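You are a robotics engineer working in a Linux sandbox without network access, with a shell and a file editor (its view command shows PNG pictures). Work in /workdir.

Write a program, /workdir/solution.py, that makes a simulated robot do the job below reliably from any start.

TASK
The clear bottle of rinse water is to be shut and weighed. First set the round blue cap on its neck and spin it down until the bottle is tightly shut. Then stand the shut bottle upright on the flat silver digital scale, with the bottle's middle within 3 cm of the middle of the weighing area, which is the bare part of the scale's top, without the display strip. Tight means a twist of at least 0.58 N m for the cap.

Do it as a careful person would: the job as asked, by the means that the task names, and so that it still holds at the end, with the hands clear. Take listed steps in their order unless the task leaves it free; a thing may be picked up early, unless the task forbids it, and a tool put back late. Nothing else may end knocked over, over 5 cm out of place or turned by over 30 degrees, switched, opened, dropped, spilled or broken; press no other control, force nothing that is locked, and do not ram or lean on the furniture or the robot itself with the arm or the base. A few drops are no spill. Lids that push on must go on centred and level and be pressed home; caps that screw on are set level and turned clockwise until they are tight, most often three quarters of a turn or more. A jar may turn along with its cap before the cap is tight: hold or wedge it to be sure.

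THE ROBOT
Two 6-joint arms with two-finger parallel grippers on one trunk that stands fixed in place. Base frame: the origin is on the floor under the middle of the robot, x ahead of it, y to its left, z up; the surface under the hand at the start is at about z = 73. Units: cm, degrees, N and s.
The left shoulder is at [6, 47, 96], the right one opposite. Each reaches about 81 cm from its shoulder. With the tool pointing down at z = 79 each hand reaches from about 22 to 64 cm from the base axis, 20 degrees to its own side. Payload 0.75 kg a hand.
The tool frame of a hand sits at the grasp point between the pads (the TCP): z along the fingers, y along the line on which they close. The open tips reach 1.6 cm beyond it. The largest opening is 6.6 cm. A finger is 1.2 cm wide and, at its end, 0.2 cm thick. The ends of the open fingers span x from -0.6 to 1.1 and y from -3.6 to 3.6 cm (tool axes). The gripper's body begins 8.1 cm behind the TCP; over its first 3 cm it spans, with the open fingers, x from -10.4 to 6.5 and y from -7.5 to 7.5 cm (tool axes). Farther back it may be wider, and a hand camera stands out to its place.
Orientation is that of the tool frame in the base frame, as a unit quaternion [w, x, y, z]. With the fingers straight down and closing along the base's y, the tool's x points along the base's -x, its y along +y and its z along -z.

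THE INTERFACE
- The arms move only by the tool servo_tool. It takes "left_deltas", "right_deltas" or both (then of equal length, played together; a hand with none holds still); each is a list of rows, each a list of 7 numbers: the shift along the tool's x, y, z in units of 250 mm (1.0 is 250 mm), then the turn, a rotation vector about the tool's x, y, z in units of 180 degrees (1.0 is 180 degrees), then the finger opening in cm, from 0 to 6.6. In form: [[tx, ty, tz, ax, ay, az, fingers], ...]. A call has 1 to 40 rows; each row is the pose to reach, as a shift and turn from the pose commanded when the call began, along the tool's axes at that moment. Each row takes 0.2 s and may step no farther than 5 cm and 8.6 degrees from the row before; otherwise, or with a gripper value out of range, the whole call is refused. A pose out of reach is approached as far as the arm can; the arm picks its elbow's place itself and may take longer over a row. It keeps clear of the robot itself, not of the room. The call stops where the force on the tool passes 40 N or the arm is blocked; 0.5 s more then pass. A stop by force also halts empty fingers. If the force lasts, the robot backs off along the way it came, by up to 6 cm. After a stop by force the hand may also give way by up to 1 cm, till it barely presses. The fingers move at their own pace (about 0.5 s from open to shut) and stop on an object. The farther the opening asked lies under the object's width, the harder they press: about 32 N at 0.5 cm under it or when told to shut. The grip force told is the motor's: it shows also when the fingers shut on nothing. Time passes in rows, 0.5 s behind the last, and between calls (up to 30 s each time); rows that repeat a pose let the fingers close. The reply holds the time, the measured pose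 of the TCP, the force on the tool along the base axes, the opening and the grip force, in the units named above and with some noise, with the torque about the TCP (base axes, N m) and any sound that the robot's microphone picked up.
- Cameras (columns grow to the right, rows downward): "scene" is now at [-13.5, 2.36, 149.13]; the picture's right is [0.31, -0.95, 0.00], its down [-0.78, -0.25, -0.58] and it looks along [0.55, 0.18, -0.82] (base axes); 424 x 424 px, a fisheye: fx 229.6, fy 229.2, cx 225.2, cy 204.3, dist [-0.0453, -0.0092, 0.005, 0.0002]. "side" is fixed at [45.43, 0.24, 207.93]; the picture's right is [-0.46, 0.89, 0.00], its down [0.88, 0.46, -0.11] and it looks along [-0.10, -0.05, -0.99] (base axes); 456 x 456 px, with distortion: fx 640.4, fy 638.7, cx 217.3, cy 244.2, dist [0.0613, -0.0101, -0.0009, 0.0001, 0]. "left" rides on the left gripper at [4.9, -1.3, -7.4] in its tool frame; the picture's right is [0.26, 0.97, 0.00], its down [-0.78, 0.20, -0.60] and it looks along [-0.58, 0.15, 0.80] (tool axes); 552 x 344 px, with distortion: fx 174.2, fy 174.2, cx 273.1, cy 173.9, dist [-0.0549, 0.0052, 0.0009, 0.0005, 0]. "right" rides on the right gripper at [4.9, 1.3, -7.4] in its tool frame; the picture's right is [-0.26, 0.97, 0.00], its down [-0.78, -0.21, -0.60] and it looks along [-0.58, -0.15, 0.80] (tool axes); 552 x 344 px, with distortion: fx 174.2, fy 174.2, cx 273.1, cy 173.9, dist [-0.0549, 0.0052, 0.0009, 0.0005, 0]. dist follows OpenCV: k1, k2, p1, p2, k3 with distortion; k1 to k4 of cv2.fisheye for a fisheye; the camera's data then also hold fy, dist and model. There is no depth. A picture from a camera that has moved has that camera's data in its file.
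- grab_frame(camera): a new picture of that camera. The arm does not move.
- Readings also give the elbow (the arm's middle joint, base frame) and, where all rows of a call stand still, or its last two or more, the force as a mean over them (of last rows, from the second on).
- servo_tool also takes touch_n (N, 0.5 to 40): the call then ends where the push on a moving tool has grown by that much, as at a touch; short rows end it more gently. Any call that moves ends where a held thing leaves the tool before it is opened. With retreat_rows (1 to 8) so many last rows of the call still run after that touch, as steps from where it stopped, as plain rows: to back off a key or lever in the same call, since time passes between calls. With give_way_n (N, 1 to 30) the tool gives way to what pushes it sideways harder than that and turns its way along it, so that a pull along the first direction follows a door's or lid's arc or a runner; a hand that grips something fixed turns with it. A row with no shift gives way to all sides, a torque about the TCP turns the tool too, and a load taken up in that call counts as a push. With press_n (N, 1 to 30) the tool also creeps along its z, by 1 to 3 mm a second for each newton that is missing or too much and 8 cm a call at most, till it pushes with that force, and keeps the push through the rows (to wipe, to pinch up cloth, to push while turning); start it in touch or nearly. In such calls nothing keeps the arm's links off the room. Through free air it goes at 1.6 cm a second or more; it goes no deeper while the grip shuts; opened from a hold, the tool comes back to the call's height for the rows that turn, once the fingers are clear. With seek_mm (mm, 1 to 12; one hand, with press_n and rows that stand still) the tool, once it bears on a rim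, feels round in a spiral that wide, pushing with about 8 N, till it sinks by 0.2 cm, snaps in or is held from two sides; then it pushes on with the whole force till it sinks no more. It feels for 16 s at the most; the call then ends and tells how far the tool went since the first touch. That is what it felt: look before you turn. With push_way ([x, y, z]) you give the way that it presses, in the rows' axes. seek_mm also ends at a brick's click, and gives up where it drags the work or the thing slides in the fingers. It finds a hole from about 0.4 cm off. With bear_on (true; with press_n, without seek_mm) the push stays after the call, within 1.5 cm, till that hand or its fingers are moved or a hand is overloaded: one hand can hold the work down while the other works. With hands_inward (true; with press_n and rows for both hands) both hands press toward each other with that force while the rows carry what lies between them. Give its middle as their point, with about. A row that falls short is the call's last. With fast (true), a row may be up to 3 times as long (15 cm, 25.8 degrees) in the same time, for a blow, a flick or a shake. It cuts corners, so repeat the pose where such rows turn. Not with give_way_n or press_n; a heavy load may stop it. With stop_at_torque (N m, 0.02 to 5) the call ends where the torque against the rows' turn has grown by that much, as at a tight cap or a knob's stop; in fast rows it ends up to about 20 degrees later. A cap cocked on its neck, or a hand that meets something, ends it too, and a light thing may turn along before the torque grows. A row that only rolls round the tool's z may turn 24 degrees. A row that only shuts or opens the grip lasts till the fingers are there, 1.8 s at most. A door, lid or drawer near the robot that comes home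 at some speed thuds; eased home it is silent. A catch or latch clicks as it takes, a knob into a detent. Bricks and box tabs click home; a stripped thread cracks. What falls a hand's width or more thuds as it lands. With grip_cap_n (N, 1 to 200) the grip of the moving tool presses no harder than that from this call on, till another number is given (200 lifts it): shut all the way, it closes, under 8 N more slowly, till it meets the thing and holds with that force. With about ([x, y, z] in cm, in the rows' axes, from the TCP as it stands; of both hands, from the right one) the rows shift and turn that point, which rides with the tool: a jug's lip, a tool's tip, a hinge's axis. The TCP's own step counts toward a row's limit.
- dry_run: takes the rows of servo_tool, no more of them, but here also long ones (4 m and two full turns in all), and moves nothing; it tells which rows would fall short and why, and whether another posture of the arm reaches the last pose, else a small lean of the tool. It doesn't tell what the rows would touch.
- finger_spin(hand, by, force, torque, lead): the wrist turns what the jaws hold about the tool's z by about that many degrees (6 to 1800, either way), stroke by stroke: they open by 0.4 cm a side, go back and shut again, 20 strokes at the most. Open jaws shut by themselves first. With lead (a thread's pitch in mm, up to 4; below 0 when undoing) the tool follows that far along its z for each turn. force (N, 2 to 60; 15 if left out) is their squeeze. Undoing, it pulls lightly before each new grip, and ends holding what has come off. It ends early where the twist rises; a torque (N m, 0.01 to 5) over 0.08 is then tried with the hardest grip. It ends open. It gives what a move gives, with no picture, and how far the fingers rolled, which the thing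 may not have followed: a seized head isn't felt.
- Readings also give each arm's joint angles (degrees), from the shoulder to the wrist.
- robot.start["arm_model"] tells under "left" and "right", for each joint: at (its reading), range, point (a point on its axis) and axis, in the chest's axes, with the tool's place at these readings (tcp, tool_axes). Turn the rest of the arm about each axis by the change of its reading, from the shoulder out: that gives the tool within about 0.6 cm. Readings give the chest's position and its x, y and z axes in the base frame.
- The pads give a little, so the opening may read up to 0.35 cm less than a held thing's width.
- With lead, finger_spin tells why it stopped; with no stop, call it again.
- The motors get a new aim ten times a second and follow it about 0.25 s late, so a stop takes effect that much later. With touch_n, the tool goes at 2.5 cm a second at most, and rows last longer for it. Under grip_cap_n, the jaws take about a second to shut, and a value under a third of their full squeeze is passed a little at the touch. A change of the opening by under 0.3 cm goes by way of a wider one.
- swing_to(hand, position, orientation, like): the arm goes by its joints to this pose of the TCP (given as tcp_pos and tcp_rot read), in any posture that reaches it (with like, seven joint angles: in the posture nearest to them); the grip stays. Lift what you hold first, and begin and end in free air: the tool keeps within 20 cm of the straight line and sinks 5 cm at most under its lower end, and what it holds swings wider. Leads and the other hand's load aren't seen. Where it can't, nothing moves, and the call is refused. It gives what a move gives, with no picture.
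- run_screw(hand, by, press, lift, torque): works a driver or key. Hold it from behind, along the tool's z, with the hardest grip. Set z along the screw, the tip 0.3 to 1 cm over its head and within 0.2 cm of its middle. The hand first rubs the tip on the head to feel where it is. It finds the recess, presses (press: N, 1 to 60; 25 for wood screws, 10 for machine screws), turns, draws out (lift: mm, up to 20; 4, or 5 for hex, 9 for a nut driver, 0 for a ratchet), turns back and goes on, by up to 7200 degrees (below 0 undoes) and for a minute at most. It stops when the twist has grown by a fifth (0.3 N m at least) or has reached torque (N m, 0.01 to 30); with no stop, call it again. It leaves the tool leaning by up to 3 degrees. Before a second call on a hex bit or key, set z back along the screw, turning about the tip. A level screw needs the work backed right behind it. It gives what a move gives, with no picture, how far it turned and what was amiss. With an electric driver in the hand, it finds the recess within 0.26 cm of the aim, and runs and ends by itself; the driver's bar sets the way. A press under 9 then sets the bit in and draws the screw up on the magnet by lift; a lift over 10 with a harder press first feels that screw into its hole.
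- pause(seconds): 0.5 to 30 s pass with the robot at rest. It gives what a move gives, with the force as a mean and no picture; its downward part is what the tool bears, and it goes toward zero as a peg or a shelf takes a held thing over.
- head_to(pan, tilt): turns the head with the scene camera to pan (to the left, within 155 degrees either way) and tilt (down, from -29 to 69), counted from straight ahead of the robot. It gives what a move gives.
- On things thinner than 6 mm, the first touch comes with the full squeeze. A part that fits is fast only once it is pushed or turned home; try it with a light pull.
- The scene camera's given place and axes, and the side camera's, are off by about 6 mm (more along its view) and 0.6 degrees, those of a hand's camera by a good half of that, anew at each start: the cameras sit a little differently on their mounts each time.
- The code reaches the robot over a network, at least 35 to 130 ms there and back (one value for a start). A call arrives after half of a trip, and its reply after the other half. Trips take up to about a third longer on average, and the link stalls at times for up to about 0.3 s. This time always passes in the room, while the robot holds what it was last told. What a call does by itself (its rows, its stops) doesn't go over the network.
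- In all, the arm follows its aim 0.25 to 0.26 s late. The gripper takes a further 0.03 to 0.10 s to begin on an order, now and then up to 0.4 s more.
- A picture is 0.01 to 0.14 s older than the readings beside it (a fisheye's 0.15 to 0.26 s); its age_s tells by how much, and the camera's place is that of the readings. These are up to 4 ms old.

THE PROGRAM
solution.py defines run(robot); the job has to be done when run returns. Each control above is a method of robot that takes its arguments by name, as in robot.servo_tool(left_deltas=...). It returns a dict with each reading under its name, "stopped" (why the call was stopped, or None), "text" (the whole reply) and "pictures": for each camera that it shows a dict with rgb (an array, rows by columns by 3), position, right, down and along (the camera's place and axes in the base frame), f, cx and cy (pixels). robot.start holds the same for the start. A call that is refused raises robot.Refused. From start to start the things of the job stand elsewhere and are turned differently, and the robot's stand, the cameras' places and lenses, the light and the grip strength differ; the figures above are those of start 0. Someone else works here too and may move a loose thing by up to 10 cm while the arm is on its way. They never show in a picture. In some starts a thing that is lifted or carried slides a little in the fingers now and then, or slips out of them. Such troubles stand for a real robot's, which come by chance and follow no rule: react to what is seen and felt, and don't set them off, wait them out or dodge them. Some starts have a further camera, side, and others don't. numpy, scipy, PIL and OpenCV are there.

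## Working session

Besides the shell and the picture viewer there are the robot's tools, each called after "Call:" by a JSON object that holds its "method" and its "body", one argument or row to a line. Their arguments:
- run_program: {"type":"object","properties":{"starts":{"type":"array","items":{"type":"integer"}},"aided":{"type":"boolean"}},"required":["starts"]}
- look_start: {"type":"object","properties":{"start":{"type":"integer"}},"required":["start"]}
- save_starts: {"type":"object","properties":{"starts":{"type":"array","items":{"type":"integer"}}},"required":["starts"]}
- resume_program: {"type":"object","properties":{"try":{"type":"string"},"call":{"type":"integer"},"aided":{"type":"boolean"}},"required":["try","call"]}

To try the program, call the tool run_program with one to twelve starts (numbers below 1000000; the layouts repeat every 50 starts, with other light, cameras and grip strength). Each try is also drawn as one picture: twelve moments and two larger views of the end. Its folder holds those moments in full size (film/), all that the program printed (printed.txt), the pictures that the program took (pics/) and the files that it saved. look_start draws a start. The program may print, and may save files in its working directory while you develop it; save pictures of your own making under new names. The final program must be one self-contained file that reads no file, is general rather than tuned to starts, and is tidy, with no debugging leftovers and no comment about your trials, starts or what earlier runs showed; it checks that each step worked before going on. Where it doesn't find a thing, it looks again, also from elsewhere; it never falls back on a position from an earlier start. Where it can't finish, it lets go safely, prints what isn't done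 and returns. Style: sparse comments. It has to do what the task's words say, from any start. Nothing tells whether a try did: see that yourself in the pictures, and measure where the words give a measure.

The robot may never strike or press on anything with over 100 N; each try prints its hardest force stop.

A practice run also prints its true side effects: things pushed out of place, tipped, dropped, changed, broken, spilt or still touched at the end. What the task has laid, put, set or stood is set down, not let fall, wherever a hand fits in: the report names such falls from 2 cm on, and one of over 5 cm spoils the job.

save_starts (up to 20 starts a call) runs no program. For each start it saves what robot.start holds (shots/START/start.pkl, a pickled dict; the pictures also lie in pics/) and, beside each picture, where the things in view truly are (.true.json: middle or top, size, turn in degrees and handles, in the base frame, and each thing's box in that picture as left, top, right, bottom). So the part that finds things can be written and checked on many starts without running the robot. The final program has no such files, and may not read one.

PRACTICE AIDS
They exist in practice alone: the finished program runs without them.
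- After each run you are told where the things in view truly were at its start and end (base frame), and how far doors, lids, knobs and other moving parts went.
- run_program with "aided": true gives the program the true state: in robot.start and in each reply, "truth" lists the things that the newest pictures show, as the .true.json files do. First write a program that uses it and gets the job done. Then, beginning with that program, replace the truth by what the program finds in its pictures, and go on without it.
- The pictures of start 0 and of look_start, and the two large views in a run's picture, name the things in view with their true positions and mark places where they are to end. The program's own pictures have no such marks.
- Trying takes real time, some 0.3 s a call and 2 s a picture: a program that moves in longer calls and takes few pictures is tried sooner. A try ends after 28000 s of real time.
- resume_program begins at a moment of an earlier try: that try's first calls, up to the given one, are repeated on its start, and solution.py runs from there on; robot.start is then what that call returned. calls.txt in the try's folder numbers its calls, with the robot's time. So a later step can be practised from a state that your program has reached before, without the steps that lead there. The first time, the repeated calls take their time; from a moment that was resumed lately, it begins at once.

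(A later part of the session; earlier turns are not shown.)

```bash
cd /workdir; cat > summ.py <<'E'
import pickle,json,glob,sys,os
for s in sorted(map(int,os.listdir('shots'))):
    d=pickle.load(open(f'shots/{s}/start.pkl','rb'))
    T={}
    for f in glob.glob(f'shots/{s}/pics/*.true.json'):
        j=json.load(open(f))
        for t in (j if isinstance(j,list) else j['things']):
            T.setdefault(t['name'],t)
    g=lambda n,k='centre':T.get(n,{}).get(k)
    p=d['pictures']
    print(s,len(p),'B',g('lab bottle'),'C',g('cap'),'P',g('digital scale pan','top'),g('digital scale pan','yaw'),'st',g('blue tube stand'),p['left']['rgb'].shape[:2],p['left']['f'],p['scene']['f'],p['scene']['position'])
E
python3 summ.py
python3 -c "
import cv2,numpy as np
for c,sc in (('right',2.6),('scene',3),('side',3)):
    im=cv2.imread(f'shots/0/pics/000_{c}.png'); cv2.imwrite(f'/tmp/{c}.png',cv2.resize(im,None,fx=sc,fy=sc,interpolation=cv2.INTER_CUBIC))
"
```

```text
0 4 B [45.5, -5.5, 79.8] C [44.0, 13.0, 74.3] P [49.3, -24.2, 74.8] -90.0 st [65.0, -14.2, 75.5] (344, 552) 174.2 229.6 [-13.5    2.36 149.13]
1 4 B [34.4, 2.5, 79.8] C [39.0, 13.0, 74.3] P [48.3, -21.0, 74.8] -90.0 st [64.0, -11.0, 75.5] (344, 552) 174.2 229.6 [-12.62   3.21 150.76]
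2 4 B [43.5, -16.3, 79.8] C [34.0, 13.0, 74.3] P [39.3, -30.6, 74.8] -90.0 st None (344, 552) 174.2 229.6 [-13.73  -0.29 148.47]
3 4 B [52.0, -5.4, 79.8] C [44.0, 8.0, 74.3] P [45.4, -26.0, 74.8] -90.0 st [61.1, -16.0, 75.5] (344, 552) 174.2 229.6 [-13.37   0.4  148.85]
4 4 B [48.8, -1.8, 79.8] C [44.0, 13.0, 74.3] P [49.3, -24.8, 74.8] -90.0 st [65.0, -14.8, 75.5] (344, 552) 174.2 229.6 [-11.56  -1.83 152.14]
5 4 B [38.9, -6.1, 79.8] C [44.0, 13.0, 74.3] P [49.3, -28.9, 74.8] -90.0 st [65.0, -18.9, 75.5] (344, 552) 174.2 229.6 [-12.74  -0.51 149.62]
6 4 B [44.1, 5.0, 79.8] C [34.0, 18.0, 74.3] P [39.3, -22.0, 74.8] -90.0 st [55.0, -12.0, 75.5] (344, 552) 174.2 229.6 [-14.22   1.63 148.19]
7 4 B [38.2, -5.7, 79.8] C [34.0, 13.0, 74.3] P [35.2, -21.0, 74.8] -90.0 st None (344, 552) 174.2 229.6 [-13.48  -1.47 148.87]
8 4 B [54.2, 3.4, 79.8] C [39.0, 8.0, 74.3] P [51.4, -26.0, 74.8] -90.0 st [67.1, -16.0, 75.5] (344, 552) 174.2 229.6 [-15.17   1.76 147.47]
9 4 B [35.2, 0.9, 79.8] C [39.0, 18.0, 74.3] P [48.5, -16.0, 74.8] -90.0 st None (344, 552) 174.2 229.6 [-13.17   2.78 149.16]
10 4 B [39.9, 3.9, 79.8] C [44.0, 18.0, 74.3] P [49.3, -19.5, 74.8] -90.0 st [65.0, -9.5, 75.5] (344, 552) 174.2 229.6 [-15.09   2.54 147.74]
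11 4 B [43.2, 0.7, 79.8] C [39.0, 13.0, 74.3] P [44.3, -24.6, 74.8] -90.0 st [60.0, -14.6, 75.5] (344, 552) 174.2 229.6 [-1.3670e+01  3.0000e-02  1.4851e+02]
12 4 B [33.9, -1.2, 79.8] C [39.0, 18.0, 74.3] P [40.3, -16.0, 74.8] -90.0 st [56.0, -6.0, 75.5] (344, 552) 174.2 229.6 [-11.86  -2.51 150.76]
13 4 B [27.0, 2.4, 79.8] C [34.0, 13.0, 74.3] P [39.3, -25.3, 74.8] -90.0 st [55.0, -15.3, 75.5] (344, 552) 174.2 229.6 [-12.71  -1.34 149.8 ]
14 4 B [41.0, 2.7, 79.8] C [44.0, 13.0, 74.3] P [49.3, -26.4, 74.8] -90.0 st None (344, 552) 174.2 229.6 [-13.46  -0.18 148.74]
15 4 B [46.8, -8.5, 79.8] C [39.0, 18.0, 74.3] P [44.3, -23.4, 74.8] -90.0 st [60.0, -13.4, 75.5] (344, 552) 174.2 229.6 [-13.7    2.94 149.13]
16 4 B [46.8, -0.3, 79.8] C [39.0, 13.0, 74.3] P [44.3, -27.9, 74.8] -90.0 st [60.0, -17.9, 75.5] (344, 552) 174.2 229.6 [-13.26  -3.6  150.05]
17 4 B [40.3, -0.2, 79.8] C [44.0, 13.0, 74.3] P [55.3, -21.0, 74.8] -90.0 st None (344, 552) 174.2 229.6 [-14.77   0.47 147.57]
18 4 B [40.9, 2.8, 79.8] C [39.0, 13.0, 74.3] P [44.3, -30.0, 74.8] -90.0 st [60.0, -20.0, 75.5] (344, 552) 174.2 229.6 [-14.79  -4.61 149.03]
19 4 B [47.3, -5.8, 79.8] C [34.0, 13.0, 74.3] P [45.3, -21.0, 74.8] -90.0 st None (344, 552) 174.2 229.6 [-12.34   2.26 150.7 ]
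20 4 B [31.7, -9.6, 79.8] C [39.0, 8.0, 74.3] P [44.3, -30.4, 74.8] -90.0 st [60.0, -20.4, 75.5] (344, 552) 174.2 229.6 [-14.92   1.01 147.52]
21 4 B [41.8, -3.4, 79.8] C [39.0, 13.0, 74.3] P [44.3, -26.6, 74.8] -90.0 st [60.0, -16.6, 75.5] (344, 552) 174.2 229.6 [-12.52  -1.27 150.06]
22 4 B [53.2, 7.3, 79.8] C [44.0, 18.0, 74.3] P [56.1, -16.0, 74.8] -90.0 st None (344, 552) 174.2 229.6 [-14.74  -3.23 148.28]
23 4 B [45.8, -0.3, 79.8] C [44.0, 13.0, 74.3] P [49.3, -27.1, 74.8] -90.0 st None (344, 552) 174.2 229.6 [-12.12   1.98 150.97]
24 4 B [48.7, 7.4, 79.8] C [34.0, 18.0, 74.3] P [45.8, -16.0, 74.8] -90.0 st None (344, 552) 174.2 229.6 [-11.1    1.33 153.47]
25 4 B [52.8, 2.1, 79.8] C [39.0, 8.0, 74.3] P [46.6, -26.0, 74.8] -90.0 st None (344, 552) 174.2 229.6 [-14.32  -1.55 148.08]
26 4 B [34.9, -1.9, 79.8] C [39.0, 13.0, 74.3] P [44.3, -30.3, 74.8] -90.0 st [60.0, -20.3, 75.5] (344, 552) 174.2 229.6 [-12.98  -4.66 151.4 ]
27 4 B [51.9, -12.3, 79.8] C [44.0, 8.0, 74.3] P [49.3, -32.3, 74.8] -90.0 st None (344, 552) 174.2 229.6 [-14.78   0.71 147.6 ]
28 4 B [32.5, -12.7, 79.8] C [39.0, 8.0, 74.3] P [44.3, -36.2, 74.8] -90.0 st [60.0, -26.2, 75.5] (344, 552) 174.2 229.6 [-13.08  -1.13 149.28]
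29 4 B [46.4, 3.6, 79.8] C [39.0, 13.0, 74.3] P [39.1, -21.0, 74.8] -90.0 st [54.8, -11.0, 75.5] (344, 552) 174.2 229.6 [-14.91   2.23 147.77]
30 4 B [37.6, -6.0, 79.8] C [34.0, 8.0, 74.3] P [39.3, -36.3, 74.8] -90.0 st [55.0, -26.3, 75.5] (344, 552) 174.2 229.6 [-13.74   1.02 148.52]
31 4 B [34.1, -3.0, 79.8] C [39.0, 18.0, 74.3] P [44.3, -23.4, 74.8] -90.0 st [60.0, -13.4, 75.5] (344, 552) 174.2 229.6 [-15.07  -1.41 147.47]
32 4 B [55.4, -12.1, 79.8] C [44.0, 13.0, 74.3] P [49.3, -28.2, 74.8] -90.0 st [65.0, -18.2, 75.5] (344, 552) 174.2 229.6 [-11.83  -0.26 151.1 ]
33 4 B [34.1, 3.5, 79.8] C [34.0, 13.0, 74.3] P [39.3, -25.2, 74.8] -90.0 st [55.0, -15.2, 75.5] (344, 552) 174.2 229.6 [-14.95   0.81 147.47]
34 4 B [55.6, -4.6, 79.8] C [44.0, 13.0, 74.3] P [49.3, -24.2, 74.8] -90.0 st [65.0, -14.2, 75.5] (344, 552) 174.2 229.6 [-13.85  -0.48 148.36]
35 4 B [48.3, 12.2, 79.8] C [39.0, 18.0, 74.3] P [44.3, -21.2, 74.8] -90.0 st [60.0, -11.2, 75.5] (344, 552) 174.2 229.6 [-14.5   -2.12 148.08]
36 4 B [44.4, -4.4, 79.8] C [39.0, 13.0, 74.3] P [44.3, -31.6, 74.8] -90.0 st None (344, 552) 174.2 229.6 [-11.81  -2.45 151.9 ]
37 4 B [49.8, 14.6, 79.8] C [39.0, 18.0, 74.3] P [51.3, -16.0, 74.8] -90.0 st [67.0, -6.0, 75.5] (344, 552) 174.2 229.6 [-11.51  -1.32 152.05]
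38 4 B [52.7, 1.9, 79.8] C [44.0, 13.0, 74.3] P [49.3, -17.8, 74.8] -90.0 st None (344, 552) 174.2 229.6 [-13.28  -1.77 149.18]
39 4 B [42.0, -5.8, 79.8] C None P [39.3, -31.3, 74.8] -90.0 st None (344, 552) 174.2 229.6 [-12.12  -1.32 150.74]
```

View /tmp/right.png

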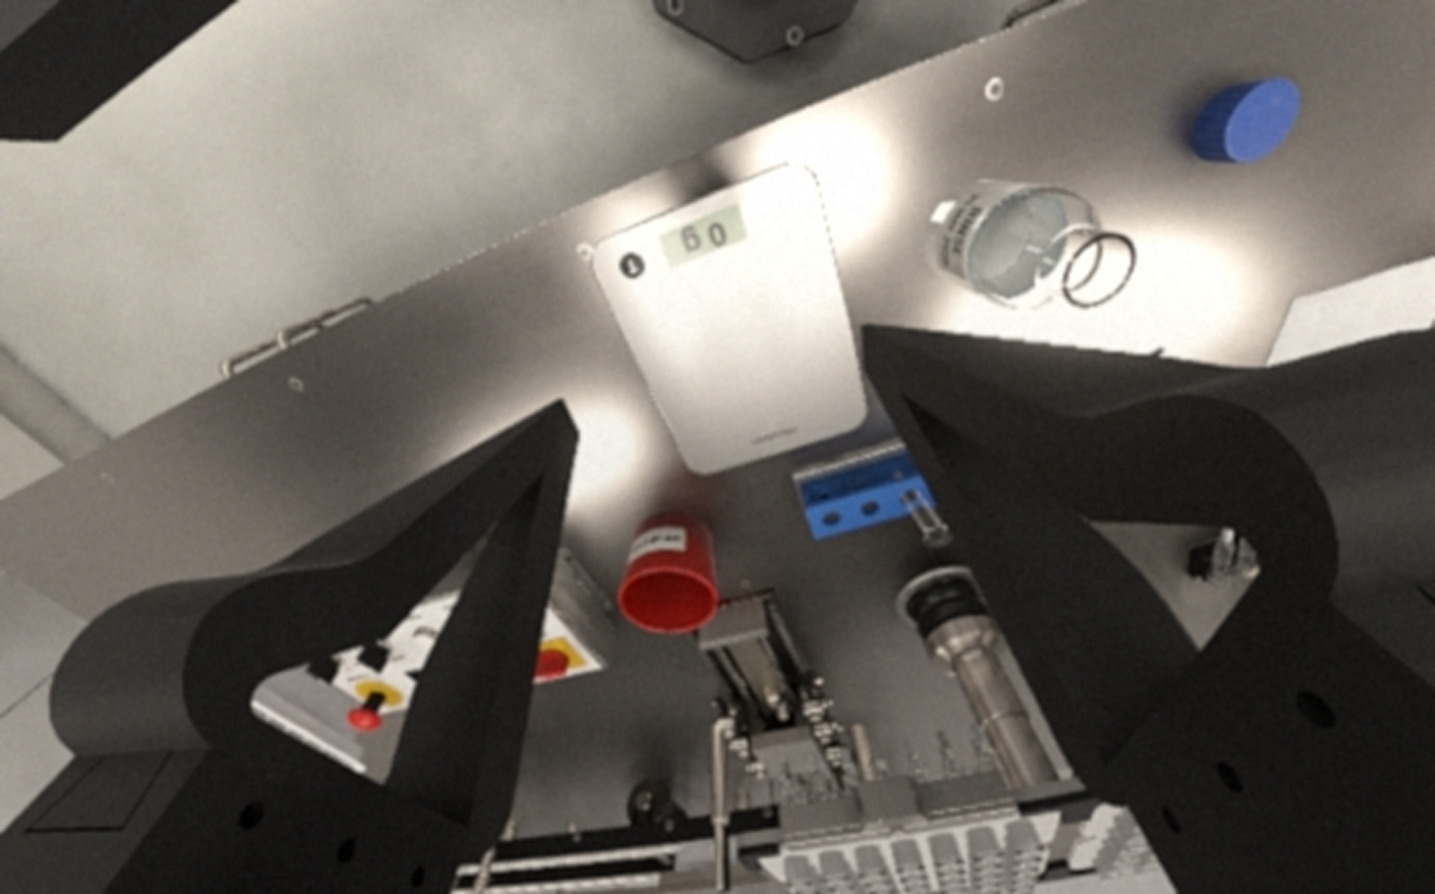

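View /tmp/scene.png

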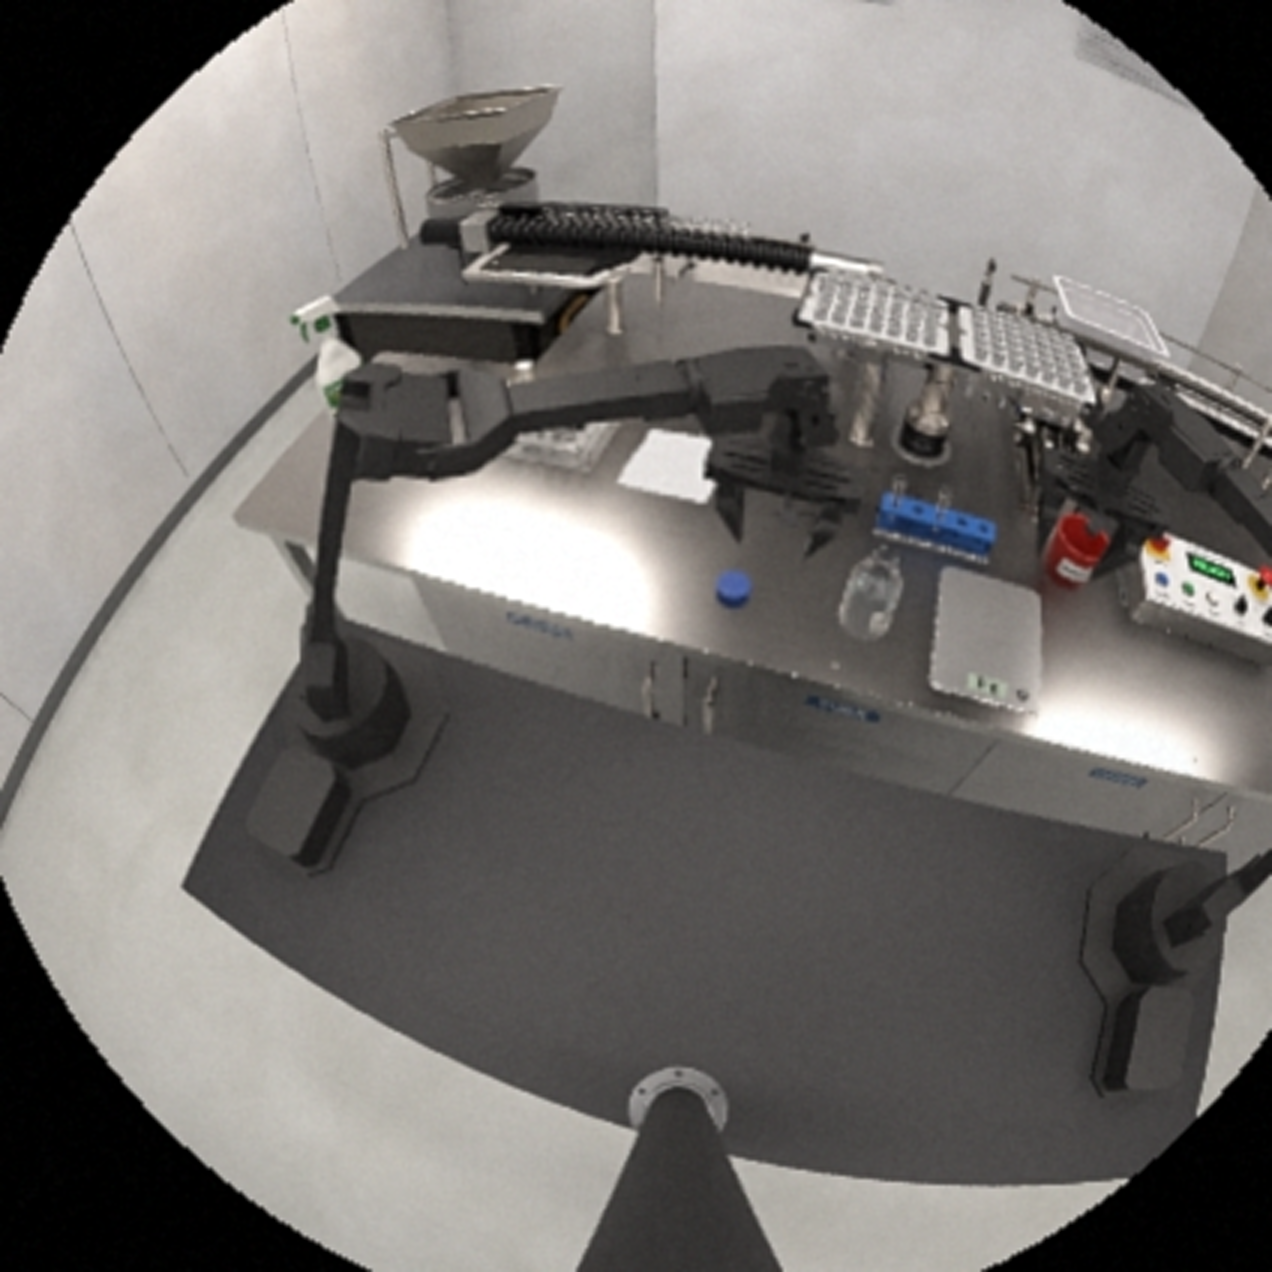

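```bash
cd /workdir; cat > mont.py <<'E'
import cv2,numpy as np,sys
def mont(ims,out,cols=3,sc=1,labels=None):
    ims=[cv2.imread(i) if isinstance(i,str) else i for i in ims]
    ims=[cv2.resize(i,None,fx=sc,fy=sc,interpolation=cv2.INTER_CUBIC) for i in ims]
    h=max(i.shape[0] for i in ims); w=max(i.shape[1] for i in ims)
    rows=(len(ims)+cols-1)//cols
    M=np.zeros((rows*h,cols*w,3),np.uint8)
    for k,i in enumerate(ims):
        i=i.copy()
        if labels: cv2.putText(i,str(labels[k]),(3,14),cv2.FONT_HERSHEY_SIMPLEX,0.5,(0,255,255),1)
        M[k//cols*h:k//cols*h+i.shape[0],k%cols*w:k%cols*w+i.shape[1]]=i
    cv2.imwrite(out,M)
if __name__=='__main__':
    mont(sys.argv[4:],sys.argv[1],int(sys.argv[2]),float(sys.argv[3]),[a.split('/')[-1][:-4] for a in sys.argv[4:]])
E
python3 -c "
from mont import *
mont([f'shots/{s}/pics/000_scene.png' for s in range(1,13)],'/tmp/a.png',4,1,list(range(1,13)))
mont([f'shots/{s}/pics/000_right.png' for s in range(1,13)],'/tmp/b.png',3,1,list(range(1,13)))
"
```

```text
(no output)
```

View /tmp/a.png

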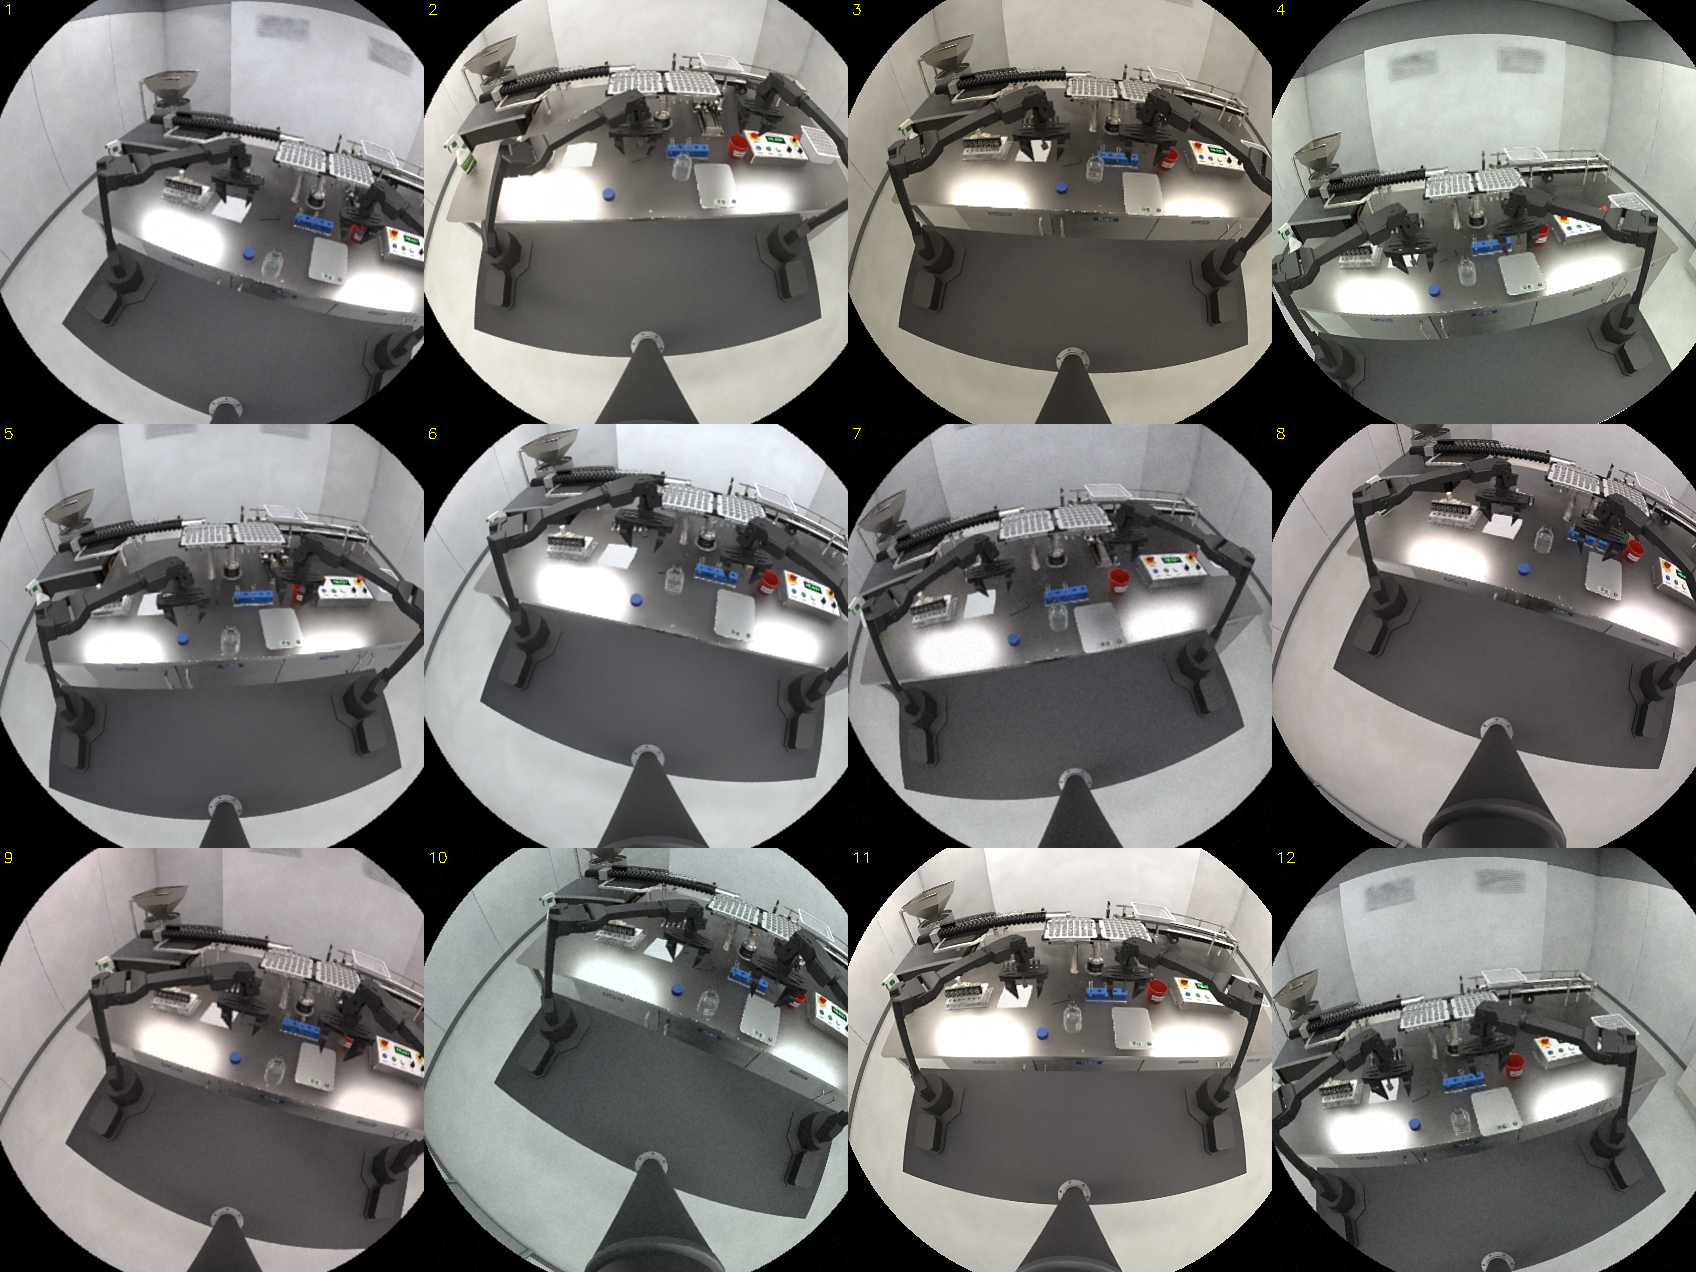

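View /tmp/b.png

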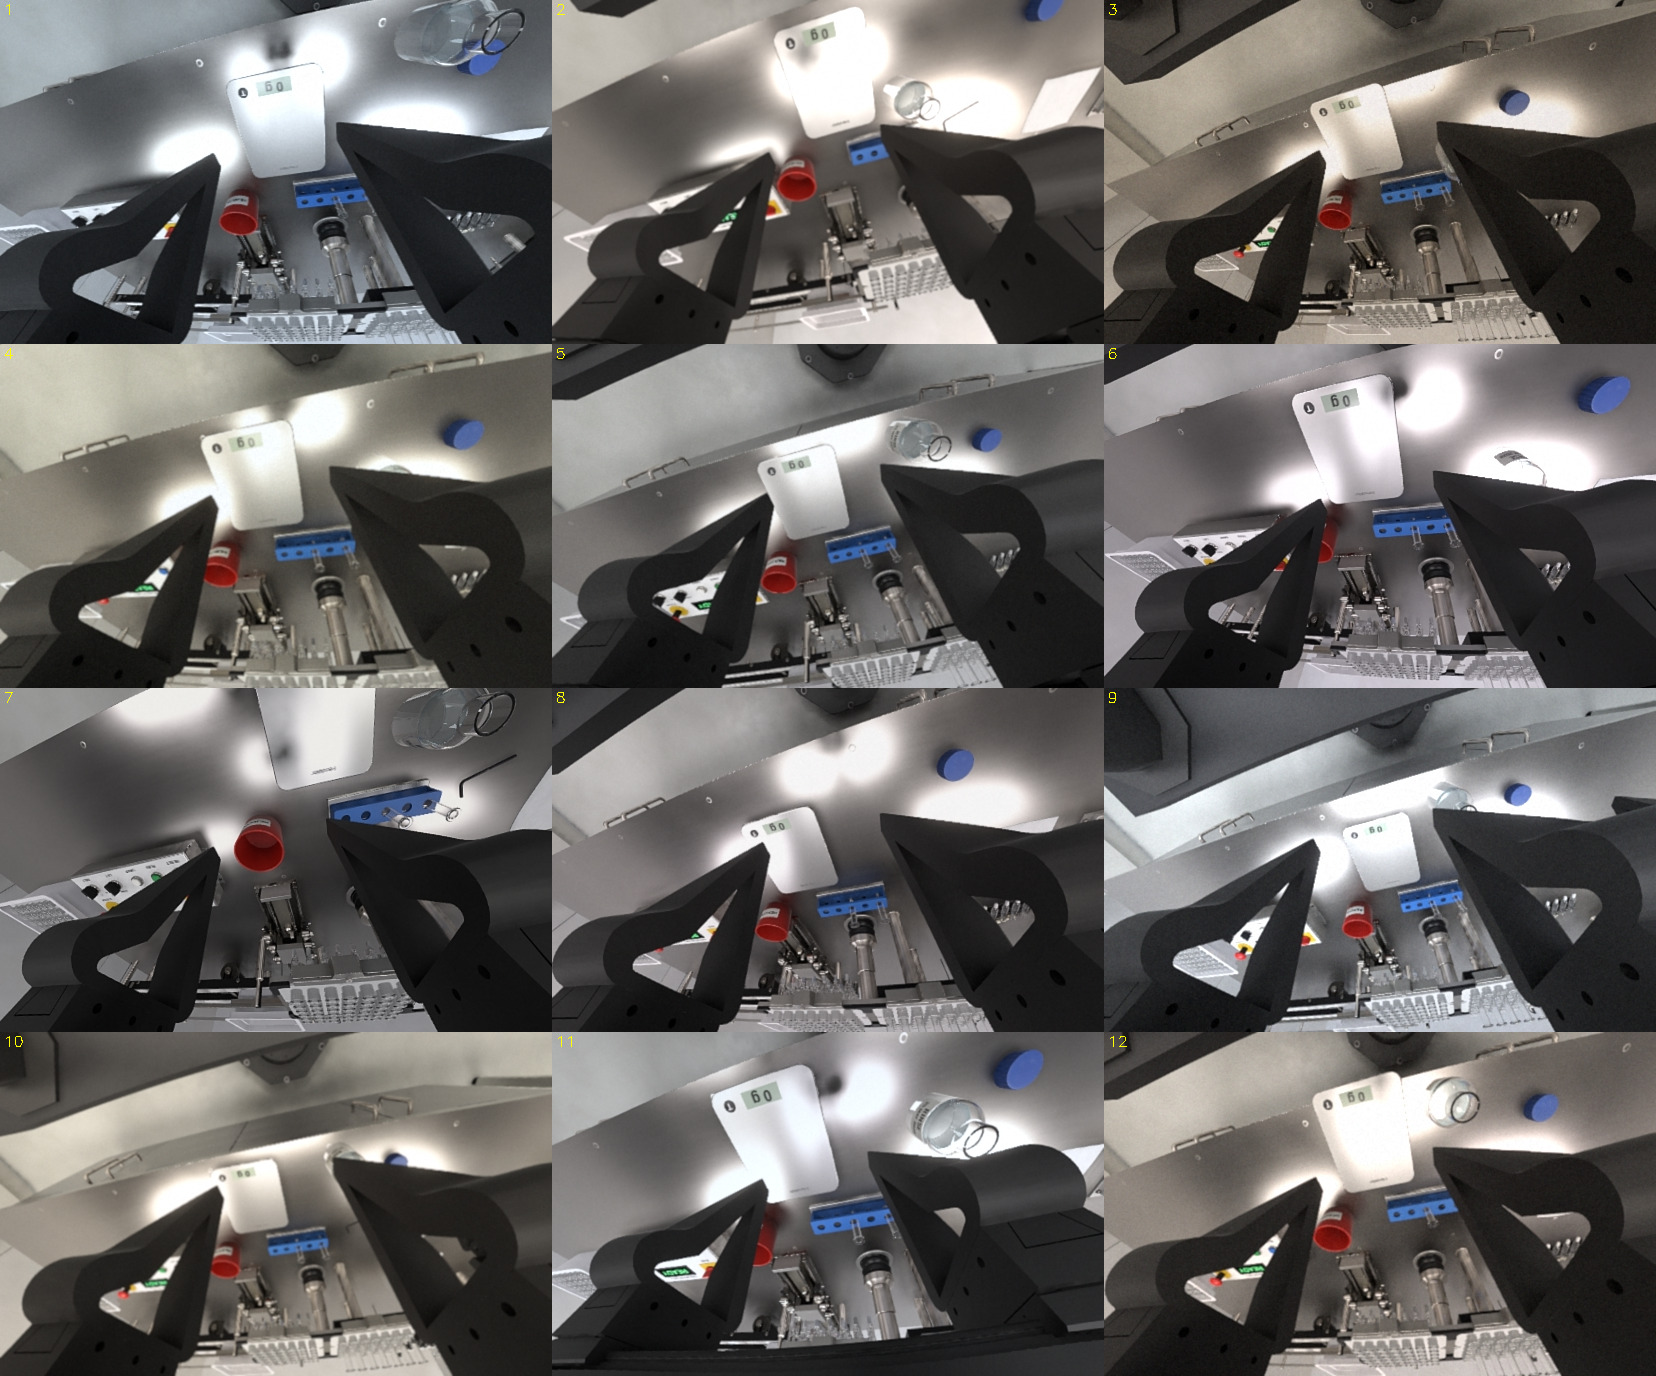

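```bash
mkdir -p /workdir/dev; cd /workdir; cat > dev/base.py <<'E'
import numpy as np, cv2, pickle
from scipy.spatial.transform import Rotation as Rot
UP=np.array([0,0,1.])
def unit(v): 
    v=np.asarray(v,float); return v/np.linalg.norm(v)
def frame(heading,pitch):
    h,p=np.radians([heading,pitch])
    z=np.array([np.cos(h)*np.cos(p),np.sin(h)*np.cos(p),-np.sin(p)])
    y=np.array([-np.sin(h),np.cos(h),0])
    return np.column_stack([np.cross(y,z),y,z])
SH={'left':np.array([6,47,96.]),'right':np.array([6,-47,96.])}
def bearing(h,p):
    return np.degrees(np.arctan2(p[1]-SH[h][1],p[0]-SH[h][0]))
class Bot:
    def __init__(s,robot):
        s.r=robot; s.last=dict(robot.start); s.grip={h:(6.6 if robot.start[h+'_grasp_force']<3 else 0) for h in SH}; s.n=0; s.truth={}
        s.note(robot.start)
    def note(s,r):
        s.last.update(r)
        for t in r.get('truth') or []: s.truth[t['name']]=t
        return r
    def pos(s,h): return np.array(s.last[h+'_tcp_pos'],float)
    def rot(s,h):
        w,x,y,z=s.last[h+'_tcp_rot']; return Rot.from_quat([x,y,z,w]).as_matrix()
    def servo(s,h,rows,**k):
        return s.note(s.r.servo_tool(**{h+'_deltas':[[float(v) for v in r] for r in rows]},**k))
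    def shift(s,h,d,rv=(0,0,0),step=2.5,ang=6,hold=0,**k):
        R=s.rot(h); d=R.T@np.asarray(d,float); rv=R.T@np.asarray(rv,float)
        n=int(min(40-hold,max(1,np.ceil(np.linalg.norm(d)/step),np.ceil(np.linalg.norm(rv)/ang))))
        rows=[[*(d*i/n/25),*(rv*i/n/180),s.grip[h]] for i in range(1,n+1)]
        return s.servo(h,rows+[rows[-1]]*hold,**k)
    def move(s,h,p,R=None,it=1,**k):
        for i in range(it):
            rv=np.zeros(3) if R is None else Rot.from_matrix(R@s.rot(h).T).as_rotvec(degrees=True)
            r=s.shift(h,np.asarray(p)-s.pos(h),rv,**k)
            e=np.zeros(3) if R is None else Rot.from_matrix(R@s.rot(h).T).as_rotvec(degrees=True)
            print(f"  t{r['t']} mv",h,np.round(p,2),'err',np.round(p-s.pos(h),2),np.round(e,2),'F',r[h+'_force'],r['stopped'] or '')
            if r['stopped']: break
        return r
    def fingers(s,h,w,n=2,**k):
        s.grip[h]=w
        return s.servo(h,[[0]*6+[w]]*n,**k)
    def look(s,c,tag=''):
        r=s.note(s.r.grab_frame(camera=c)); s.n+=1
        d={k:v for k,v in s.last.items() if k!='pictures'}; d['pic']=r['pictures'][c]; d['alltruth']=dict(s.truth)
        pickle.dump(d,open(f'v{s.n:02d}_{c}{tag}.pkl','wb'))
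        return r['pictures'][c]
E
cat > dev/e1.py <<'E'
def run(robot):
    b=Bot(robot)
    B=np.array(b.truth['lab bottle']['centre']); C=np.array(b.truth['cap']['centre'])
    r=b.note(robot.head_to(pan=0,tilt=50)); print(r['text'],list(r['pictures']))
    r=b.move('left',np.array([C[0],C[1],90]),frame(-20,90),it=3); print(r['text'],list(r['pictures']),list(r))
    b.look('left')
    b.move('left',np.array([C[0],C[1],80]),frame(-20,90),it=3)
    b.look('left')
    b.move('left',np.array([C[0]-5,C[1]+3,97]),frame(-50,80),it=2)
    b.look('left')
    h=bearing('right',B); d=frame(h,0)[:,2]
    N=np.array([B[0],B[1],83.5])
    b.move('right',N-d*8+UP*12,frame(h,75),it=2)
    b.look('right')
    b.move('right',N-d*10+UP*10,frame(h,40),it=2)
    b.look('right')
    b.move('right',N-d*12+UP*4,frame(h,0),it=3)
    b.look('right'); b.look('left'); b.look('scene'); b.look('side')
    b.move('right',N-d*6+UP*0.5,frame(h,0),it=3)
    b.look('right'); b.look('left')
    print(b.last['text'])
    hl=bearing('left',B); dl=frame(hl,0)[:,2]
    b.move('left',N-dl*7+UP*3,frame(hl,25),it=3)
    b.look('left'); b.look('right'); b.look('scene'); b.look('side')
E
cat dev/base.py dev/e1.py > solution.py
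```

```text
(no output)
```

Call:
{"method": "run_program", "body": {
  "starts": [0],
  "aided": true
}}

```text
start 0: the program ran to its end; ended at 29 s after 37 calls; force stops 0; side effects: none; picture: runs/003_start0/film.png
truly, at the start (base frame, cm): lab bottle middle [45.5, -5.5, 79.8], turned -32.0 degrees; digital scale pan top [49.3, -24.2, 74.8], turned -90.0 degrees; cap middle [44.0, 13.0, 74.3], turned -90.0 degrees; digital scale tare button middle [38.9, -29.7, 74.9], slid to -0.0 (shut 0.0, open 0.2); digital scale middle [47.5, -24.2, 73.9], turned -90.0 degrees; glass tube middle [65.0, -14.0, 78.8], turned -90.0 degrees; hex key middle [64.0, 6.8, 73.2], turned -70.0 degrees; glass tube middle [65.0, -6.8, 78.8], turned -90.0 degrees; blue tube stand middle [65.0, -14.2, 75.5], turned -90.0 degrees; reject pot middle [66.5, -38.2, 77.3], turned -90.0 degrees; glass tube middle [80.5, -23.5, 95.5], turned -90.0 degrees; glass tube middle [80.5, -26.3, 95.5], turned -90.0 degrees; glass tube middle [80.5, -20.7, 95.5], turned -90.0 degrees; glass tube middle [80.5, -29.2, 95.5], turned -90.0 degrees; glass tube middle [80.5, -17.8, 95.5], turned -90.0 degrees; glass tube middle [80.5, -32.0, 95.5], turned -90.0 degrees
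truly, at the end (base frame, cm): lab bottle middle [45.5, -5.5, 79.8], turned -32.0 degrees; digital scale pan top [49.3, -24.2, 74.8], turned -90.0 degrees; digital scale middle [47.5, -24.2, 73.9], turned -90.0 degrees; cap middle [44.0, 13.0, 74.3], turned -90.0 degrees; digital scale tare button middle [38.9, -29.7, 74.9], slid to -0.0 (shut 0.0, open 0.2); glass tube middle [65.0, -14.0, 78.8], turned -90.0 degrees; glass tube middle [65.0, -6.8, 78.8], turned -90.0 degrees; blue tube stand middle [65.0, -14.2, 75.5], turned -90.0 degrees; hex key middle [64.0, 6.8, 73.2], turned -70.0 degrees; reject pot middle [66.5, -38.2, 77.3], turned -90.0 degrees; glass tube middle [80.5, -15.0, 95.5], turned -90.0 degrees; glass tube middle [80.5, -17.8, 95.5], turned -90.0 degrees; lint-free wipe middle [67.5, 28.7, 73.1], its own corners [[60.2, 36.6, 73.1], [59.8, 21.9, 73.2], [74.5, 21.1, 73.1], [74.9, 35.8, 73.1]], 100% lying open; glass tube middle [80.5, -20.7, 95.5], turned -90.0 degrees; glass tube middle [80.3, 4.5, 101.0], turned -90.0 degrees; glass tube middle [80.3, 1.7, 101.0], turned -90.0 degrees
truly, parts that move: digital scale tare button slides from 0 (shut) to 2 (open) mm: -0 at the start, -0 to -0 on the way, -0 at the end
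.6, 0.0, 85.7, 0.1, 85.5, 34.9]
right_elbow: [14.88, -40.8, 124.59]
left joints allow a turn about the tool's z of: [190.0, -150.0]
chest position: [-0.0, -0.02, 96.0]
chest axes: [[1.0, 0.0, 0.0], [0.0, 1.0, 0.0], [0.0, 0.0, 1.0]]
head pan, tilt: [-0.1, 50.0] [] ['stopped', 'text', 't', 'left_tcp_pos', 'left_tcp_rot', 'left_force', 'left_torque', 'left_opening', 'left_grasp_force', 'left_joint angles', 'left_elbow', 'right_tcp_pos', 'right_tcp_rot', 'right_force', 'right_torque', 'right_opening', 'right_grasp_force', 'right_joint angles', 'right_elbow', "left joints allow a turn about the tool's z of", 'chest position', 'chest axes', 'head pan, tilt', 'truth', 'pictures']
  t6.3 mv left [44. 13. 80.] err [-0.1   0.13 -0.54] [ 0.02  0.11 -0.42] F [3.9, -3.8, 5.4] 
  t7.1 mv left [44. 13. 80.] err [-0.05  0.09  0.04] [0.15 0.21 0.04] F [3.6, -3.4, 6.4] 
  t7.9 mv left [44. 13. 80.] err [0.   0.03 0.1 ] [0.04 0.23 0.04] F [2.6, -3.1, 3.1] 
  t10.2 mv left [39. 16. 97.] err [-0.08 -0.21  1.34] [-1.26 -1.21 -0.46] F [13.2, -11.7, -0.1] 
  t11.0 mv left [39. 16. 97.] err [ 0.16 -0.26  0.35] [-0.6  -0.72  0.37] F [2.1, -1.3, -7.4] 
  t13.5 mv right [ 39.98 -11.29  95.5 ] err [ 0.15  0.39 -0.17] [ 0.32 -0.12  0.23] F [-10.1, -11.0, -1.0] 
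  t14.3 mv right [ 39.98 -11.29  95.5 ] err [ 0.1  -0.02  0.01] [ 0.26  0.12 -0.01] F [-13.0, -13.8, -2.4] 
  t16.3 mv right [ 38.61 -12.74  93.5 ] err [-0.34 -0.41  0.91] [ 0.67 -0.54 -0.2 ] F [11.6, 10.7, -4.6] 
  t17.1 mv right [ 38.61 -12.74  93.5 ] err [-0.05 -0.16 -0.12] [-0.27  0.23 -0.04] F [10.6, 11.0, -4.2] 
  t19.2 mv right [ 37.23 -14.19  87.5 ] err [-0.07 -0.05 -1.08] [-0.96  0.38 -0.15] F [-2.6, -1.0, 7.2] 
  t20.0 mv right [ 37.23 -14.19  87.5 ] err [0.11 0.17 0.19] [-0.03  0.07 -0.08] F [-4.8, -4.3, 9.8] 
  t20.8 mv right [ 37.23 -14.19  87.5 ] err [0.08 0.16 0.33] [ 0.21 -0.09 -0.05] F [-5.4, -7.9, 2.9] 
  t22.5 mv right [41.36 -9.85 84.  ] err [-0.06  0.01 -0.52] [-0.02  0.26 -0.15] F [-6.6, -7.7, 8.2] 
  t23.3 mv right [41.36 -9.85 84.  ] err [-0.08 -0.13  0.18] [-0.   -0.    0.46] F [-5.3, -7.5, 10.0] 
  t24.1 mv right [41.36 -9.85 84.  ] err [ 0.02 -0.23  0.17] [-0.12 -0.14 -0.08] F [-1.0, -1.0, 3.2] 
taken
  t26.6 mv left [41.29  0.09 86.5 ] err [ 0.55 -4.27 -4.81] [-11.93  -8.76  -0.81] F [4.0, 1.2, 4.6] 
  t27.4 mv left [41.29  0.09 86.5 ] err [ 0.49 -4.18 -4.62] [-11.6   -8.94  -0.96] F [1.6, 0.9, 4.8] 
  t28.2 mv left [41.29  0.09 86.5 ] err [ 0.52 -4.18 -4.47] [-11.56  -9.07  -0.88] F [0.3, 3.2, 4.6]
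```

```bash
cd /workdir; ls runs/003_start0 runs/003_start0/*/; cat runs/003_start0/calls.txt | tail -8; head -c 2500 runs/003_start0/printed.txt; python3 mont.py /tmp/a.png 3 1 $(ls runs/003_start0/pics/*.png | grep -E 'left|right' | grep -v 000_)
```

```text
runs/003_start0:
calls.txt
film
film.png
pics
printed.txt
solution.py
v01_left.pkl
v02_left.pkl
v03_left.pkl
v04_right.pkl
v05_right.pkl
v06_right.pkl
v07_left.pkl
v08_scene.pkl
v09_side.pkl
v10_right.pkl
v11_left.pkl
v12_left.pkl
v13_right.pkl
v14_scene.pkl
v15_side.pkl

runs/003_start0/film/:
00_0s.png
01_6s.png
02_6s.png
03_14s.png
04_19s.png
05_19s.png
06_21s.png
07_21s.png
08_27s.png
09_29s.png
10_29s.png
11_29s.png

runs/003_start0/pics/:
000_left.json
000_left.png
000_right.json
000_right.png
000_scene.json
000_scene.png
000_side.json
000_side.png
005_left.json
005_left.png
010_left.json
010_left.png
013_left.json
013_left.png
017_right.json
017_right.png
020_right.json
020_right.png
025_right.json
025_right.png
026_left.json
026_left.png
027_scene.json
027_scene.png
028_side.json
028_side.png
032_right.json
032_right.png
033_left.json
033_left.png
038_left.json
038_left.png
039_right.json
039_right.png
040_scene.json
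040_scene.png
041_side.json
041_side.png
30 24.3 s grab_frame
31 26.6 s servo_tool
32 27.4 s servo_tool
33 28.2 s servo_tool
34 28.3 s grab_frame
35 28.4 s grab_frame
36 28.6 s grab_frame
37 28.6 s grab_frame
t: 1.3
left_tcp_pos: [34.55, 7.58, 97.05]
left_tcp_rot: [-0.004, 0.001, 1.0, 0.006]
left_force: [4.2, -6.2, 4.3]
left_torque: [0.25, 0.22, 0.0]
left_opening: 6.6
left_grasp_force: 0.0
left_joint angles: [54.1, 27.5, 0.0, 68.0, 0.0, 85.4, 53.9]
left_elbow: [17.21, 31.49, 119.88]
right_tcp_pos: [39.14, -23.76, 101.84]
right_tcp_rot: [-0.005, -0.001, 1.0, -0.004]
right_force: [-3.5, -2.0, -3.1]
right_torque: [0.05, -0.24, 0.0]
right_opening: 6.6
right_grasp_force: 0.0
right_joint angles: [35.0, 9.6, 0.0, 85.7, 0.0, 85.5, 34.9]
right_elbow: [14.88, -40.8, 124.59]
chest position: [-0.0, -0.02, 96.0]
chest axes: [[1.0, 0.0, 0.0], [0.0, 1.0, 0.0], [0.0, 0.0, 1.0]]
head pan, tilt: [-0.1, 50.0] []
  t3.1 mv left [44. 13. 90.] err [ 0.09  0.24 -0.71] [ 0.57  0.6  -0.3 ] F [1.1, -0.7, 5.3] 
  t3.9 mv left [44. 13. 90.] err [-0.07 -0.02  0.2 ] [ 0.09 -0.13  0.39] F [-8.1, 6.9, 0.2] 
  t4.7 mv left [44. 13. 90.] err [-0.07 -0.03  0.22] [ 0.07 -0.25  0.15] F [0.2, -2.0, 1.5] 
t: 4.7
left_tcp_pos: [44.07, 13.03, 89.78]
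left_tcp_rot: [-0.002, 0.175, 0.985, -0.001]
left_force: [0.2, -2.0, 1.5]
left_torque: [-0.26, -0.3, -0.01]
left_opening: 6.6
left_grasp_force: 0.0
left_joint angles: [41.7, 34.8, 0.0, 69.7, 0.2, 75.7, 21.3]
left_elbow: [22.4, 32.4, 117.22]
right_tcp_pos: [39.16, -23.76, 101.86]
right_tcp_rot: [-0.005, -0.001, 1.0, -0.004]
right_force: [-2.5, -1.5, -1.7]
right_torque: [0.01, -0.21, -0.05]
right_opening: 6.6
right_grasp_force: 0.1
right_joint angles: [35.0, 9.6, 0.0, 85.7, 0.1, 85.5, 34.9]
right_elbow: [14.88, -40.8, 124.59]
left joints allow a turn about the tool's z of: [190.0, -150.0]
chest position: [-0.0, -0.02, 96.0]
chest axes: [[1.0, 0.0, 0.0], [0.0, 1.0, 0.0], [0.0, 0.0, 1.0]]
head pan, tilt: [-0.1, 50.0] [] ['stopped', 'text', 't', 'left_tcp_pos', 'left_tcp_rot', 'left_force', 'left_torque', 'left_opening', 'left_grasp_force', 'left_joint angles', 'left_elbow', 'right_tcp_pos', 'right_tcp_rot', 'right_force', 'right_torque', 'right_opening', 'right_grasp_force', 'right_joint angles', 'right_elbow', "left joints allow a turn about the tool's z of", 'chest position', 'chest axes', 'head pan, tilt', 'truth', 'pictures']
  t6.3 mv left [44. 13. 80.] err [-0.1   0.13 -0.54] [ 0.02  0.11 -0.42] F [3.9, -3.8, 5.4] 
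  t7.1 mv left [44. 13. 80.] err [-0.05  0.09  0.04] [0.15 0.21 0.04] F [3.6, -3.4, 6.4] 
  t7.9 mv left [44. 13. 80.] err [0.   0.03 0.1 ] [0.04 0.23 0.04] F [2.6, -3.1, 3.1] 
  t10.2 mv left [39. 16. 97.] err [-0.08 -0.21  1.34] [-1.26 -1.21
```

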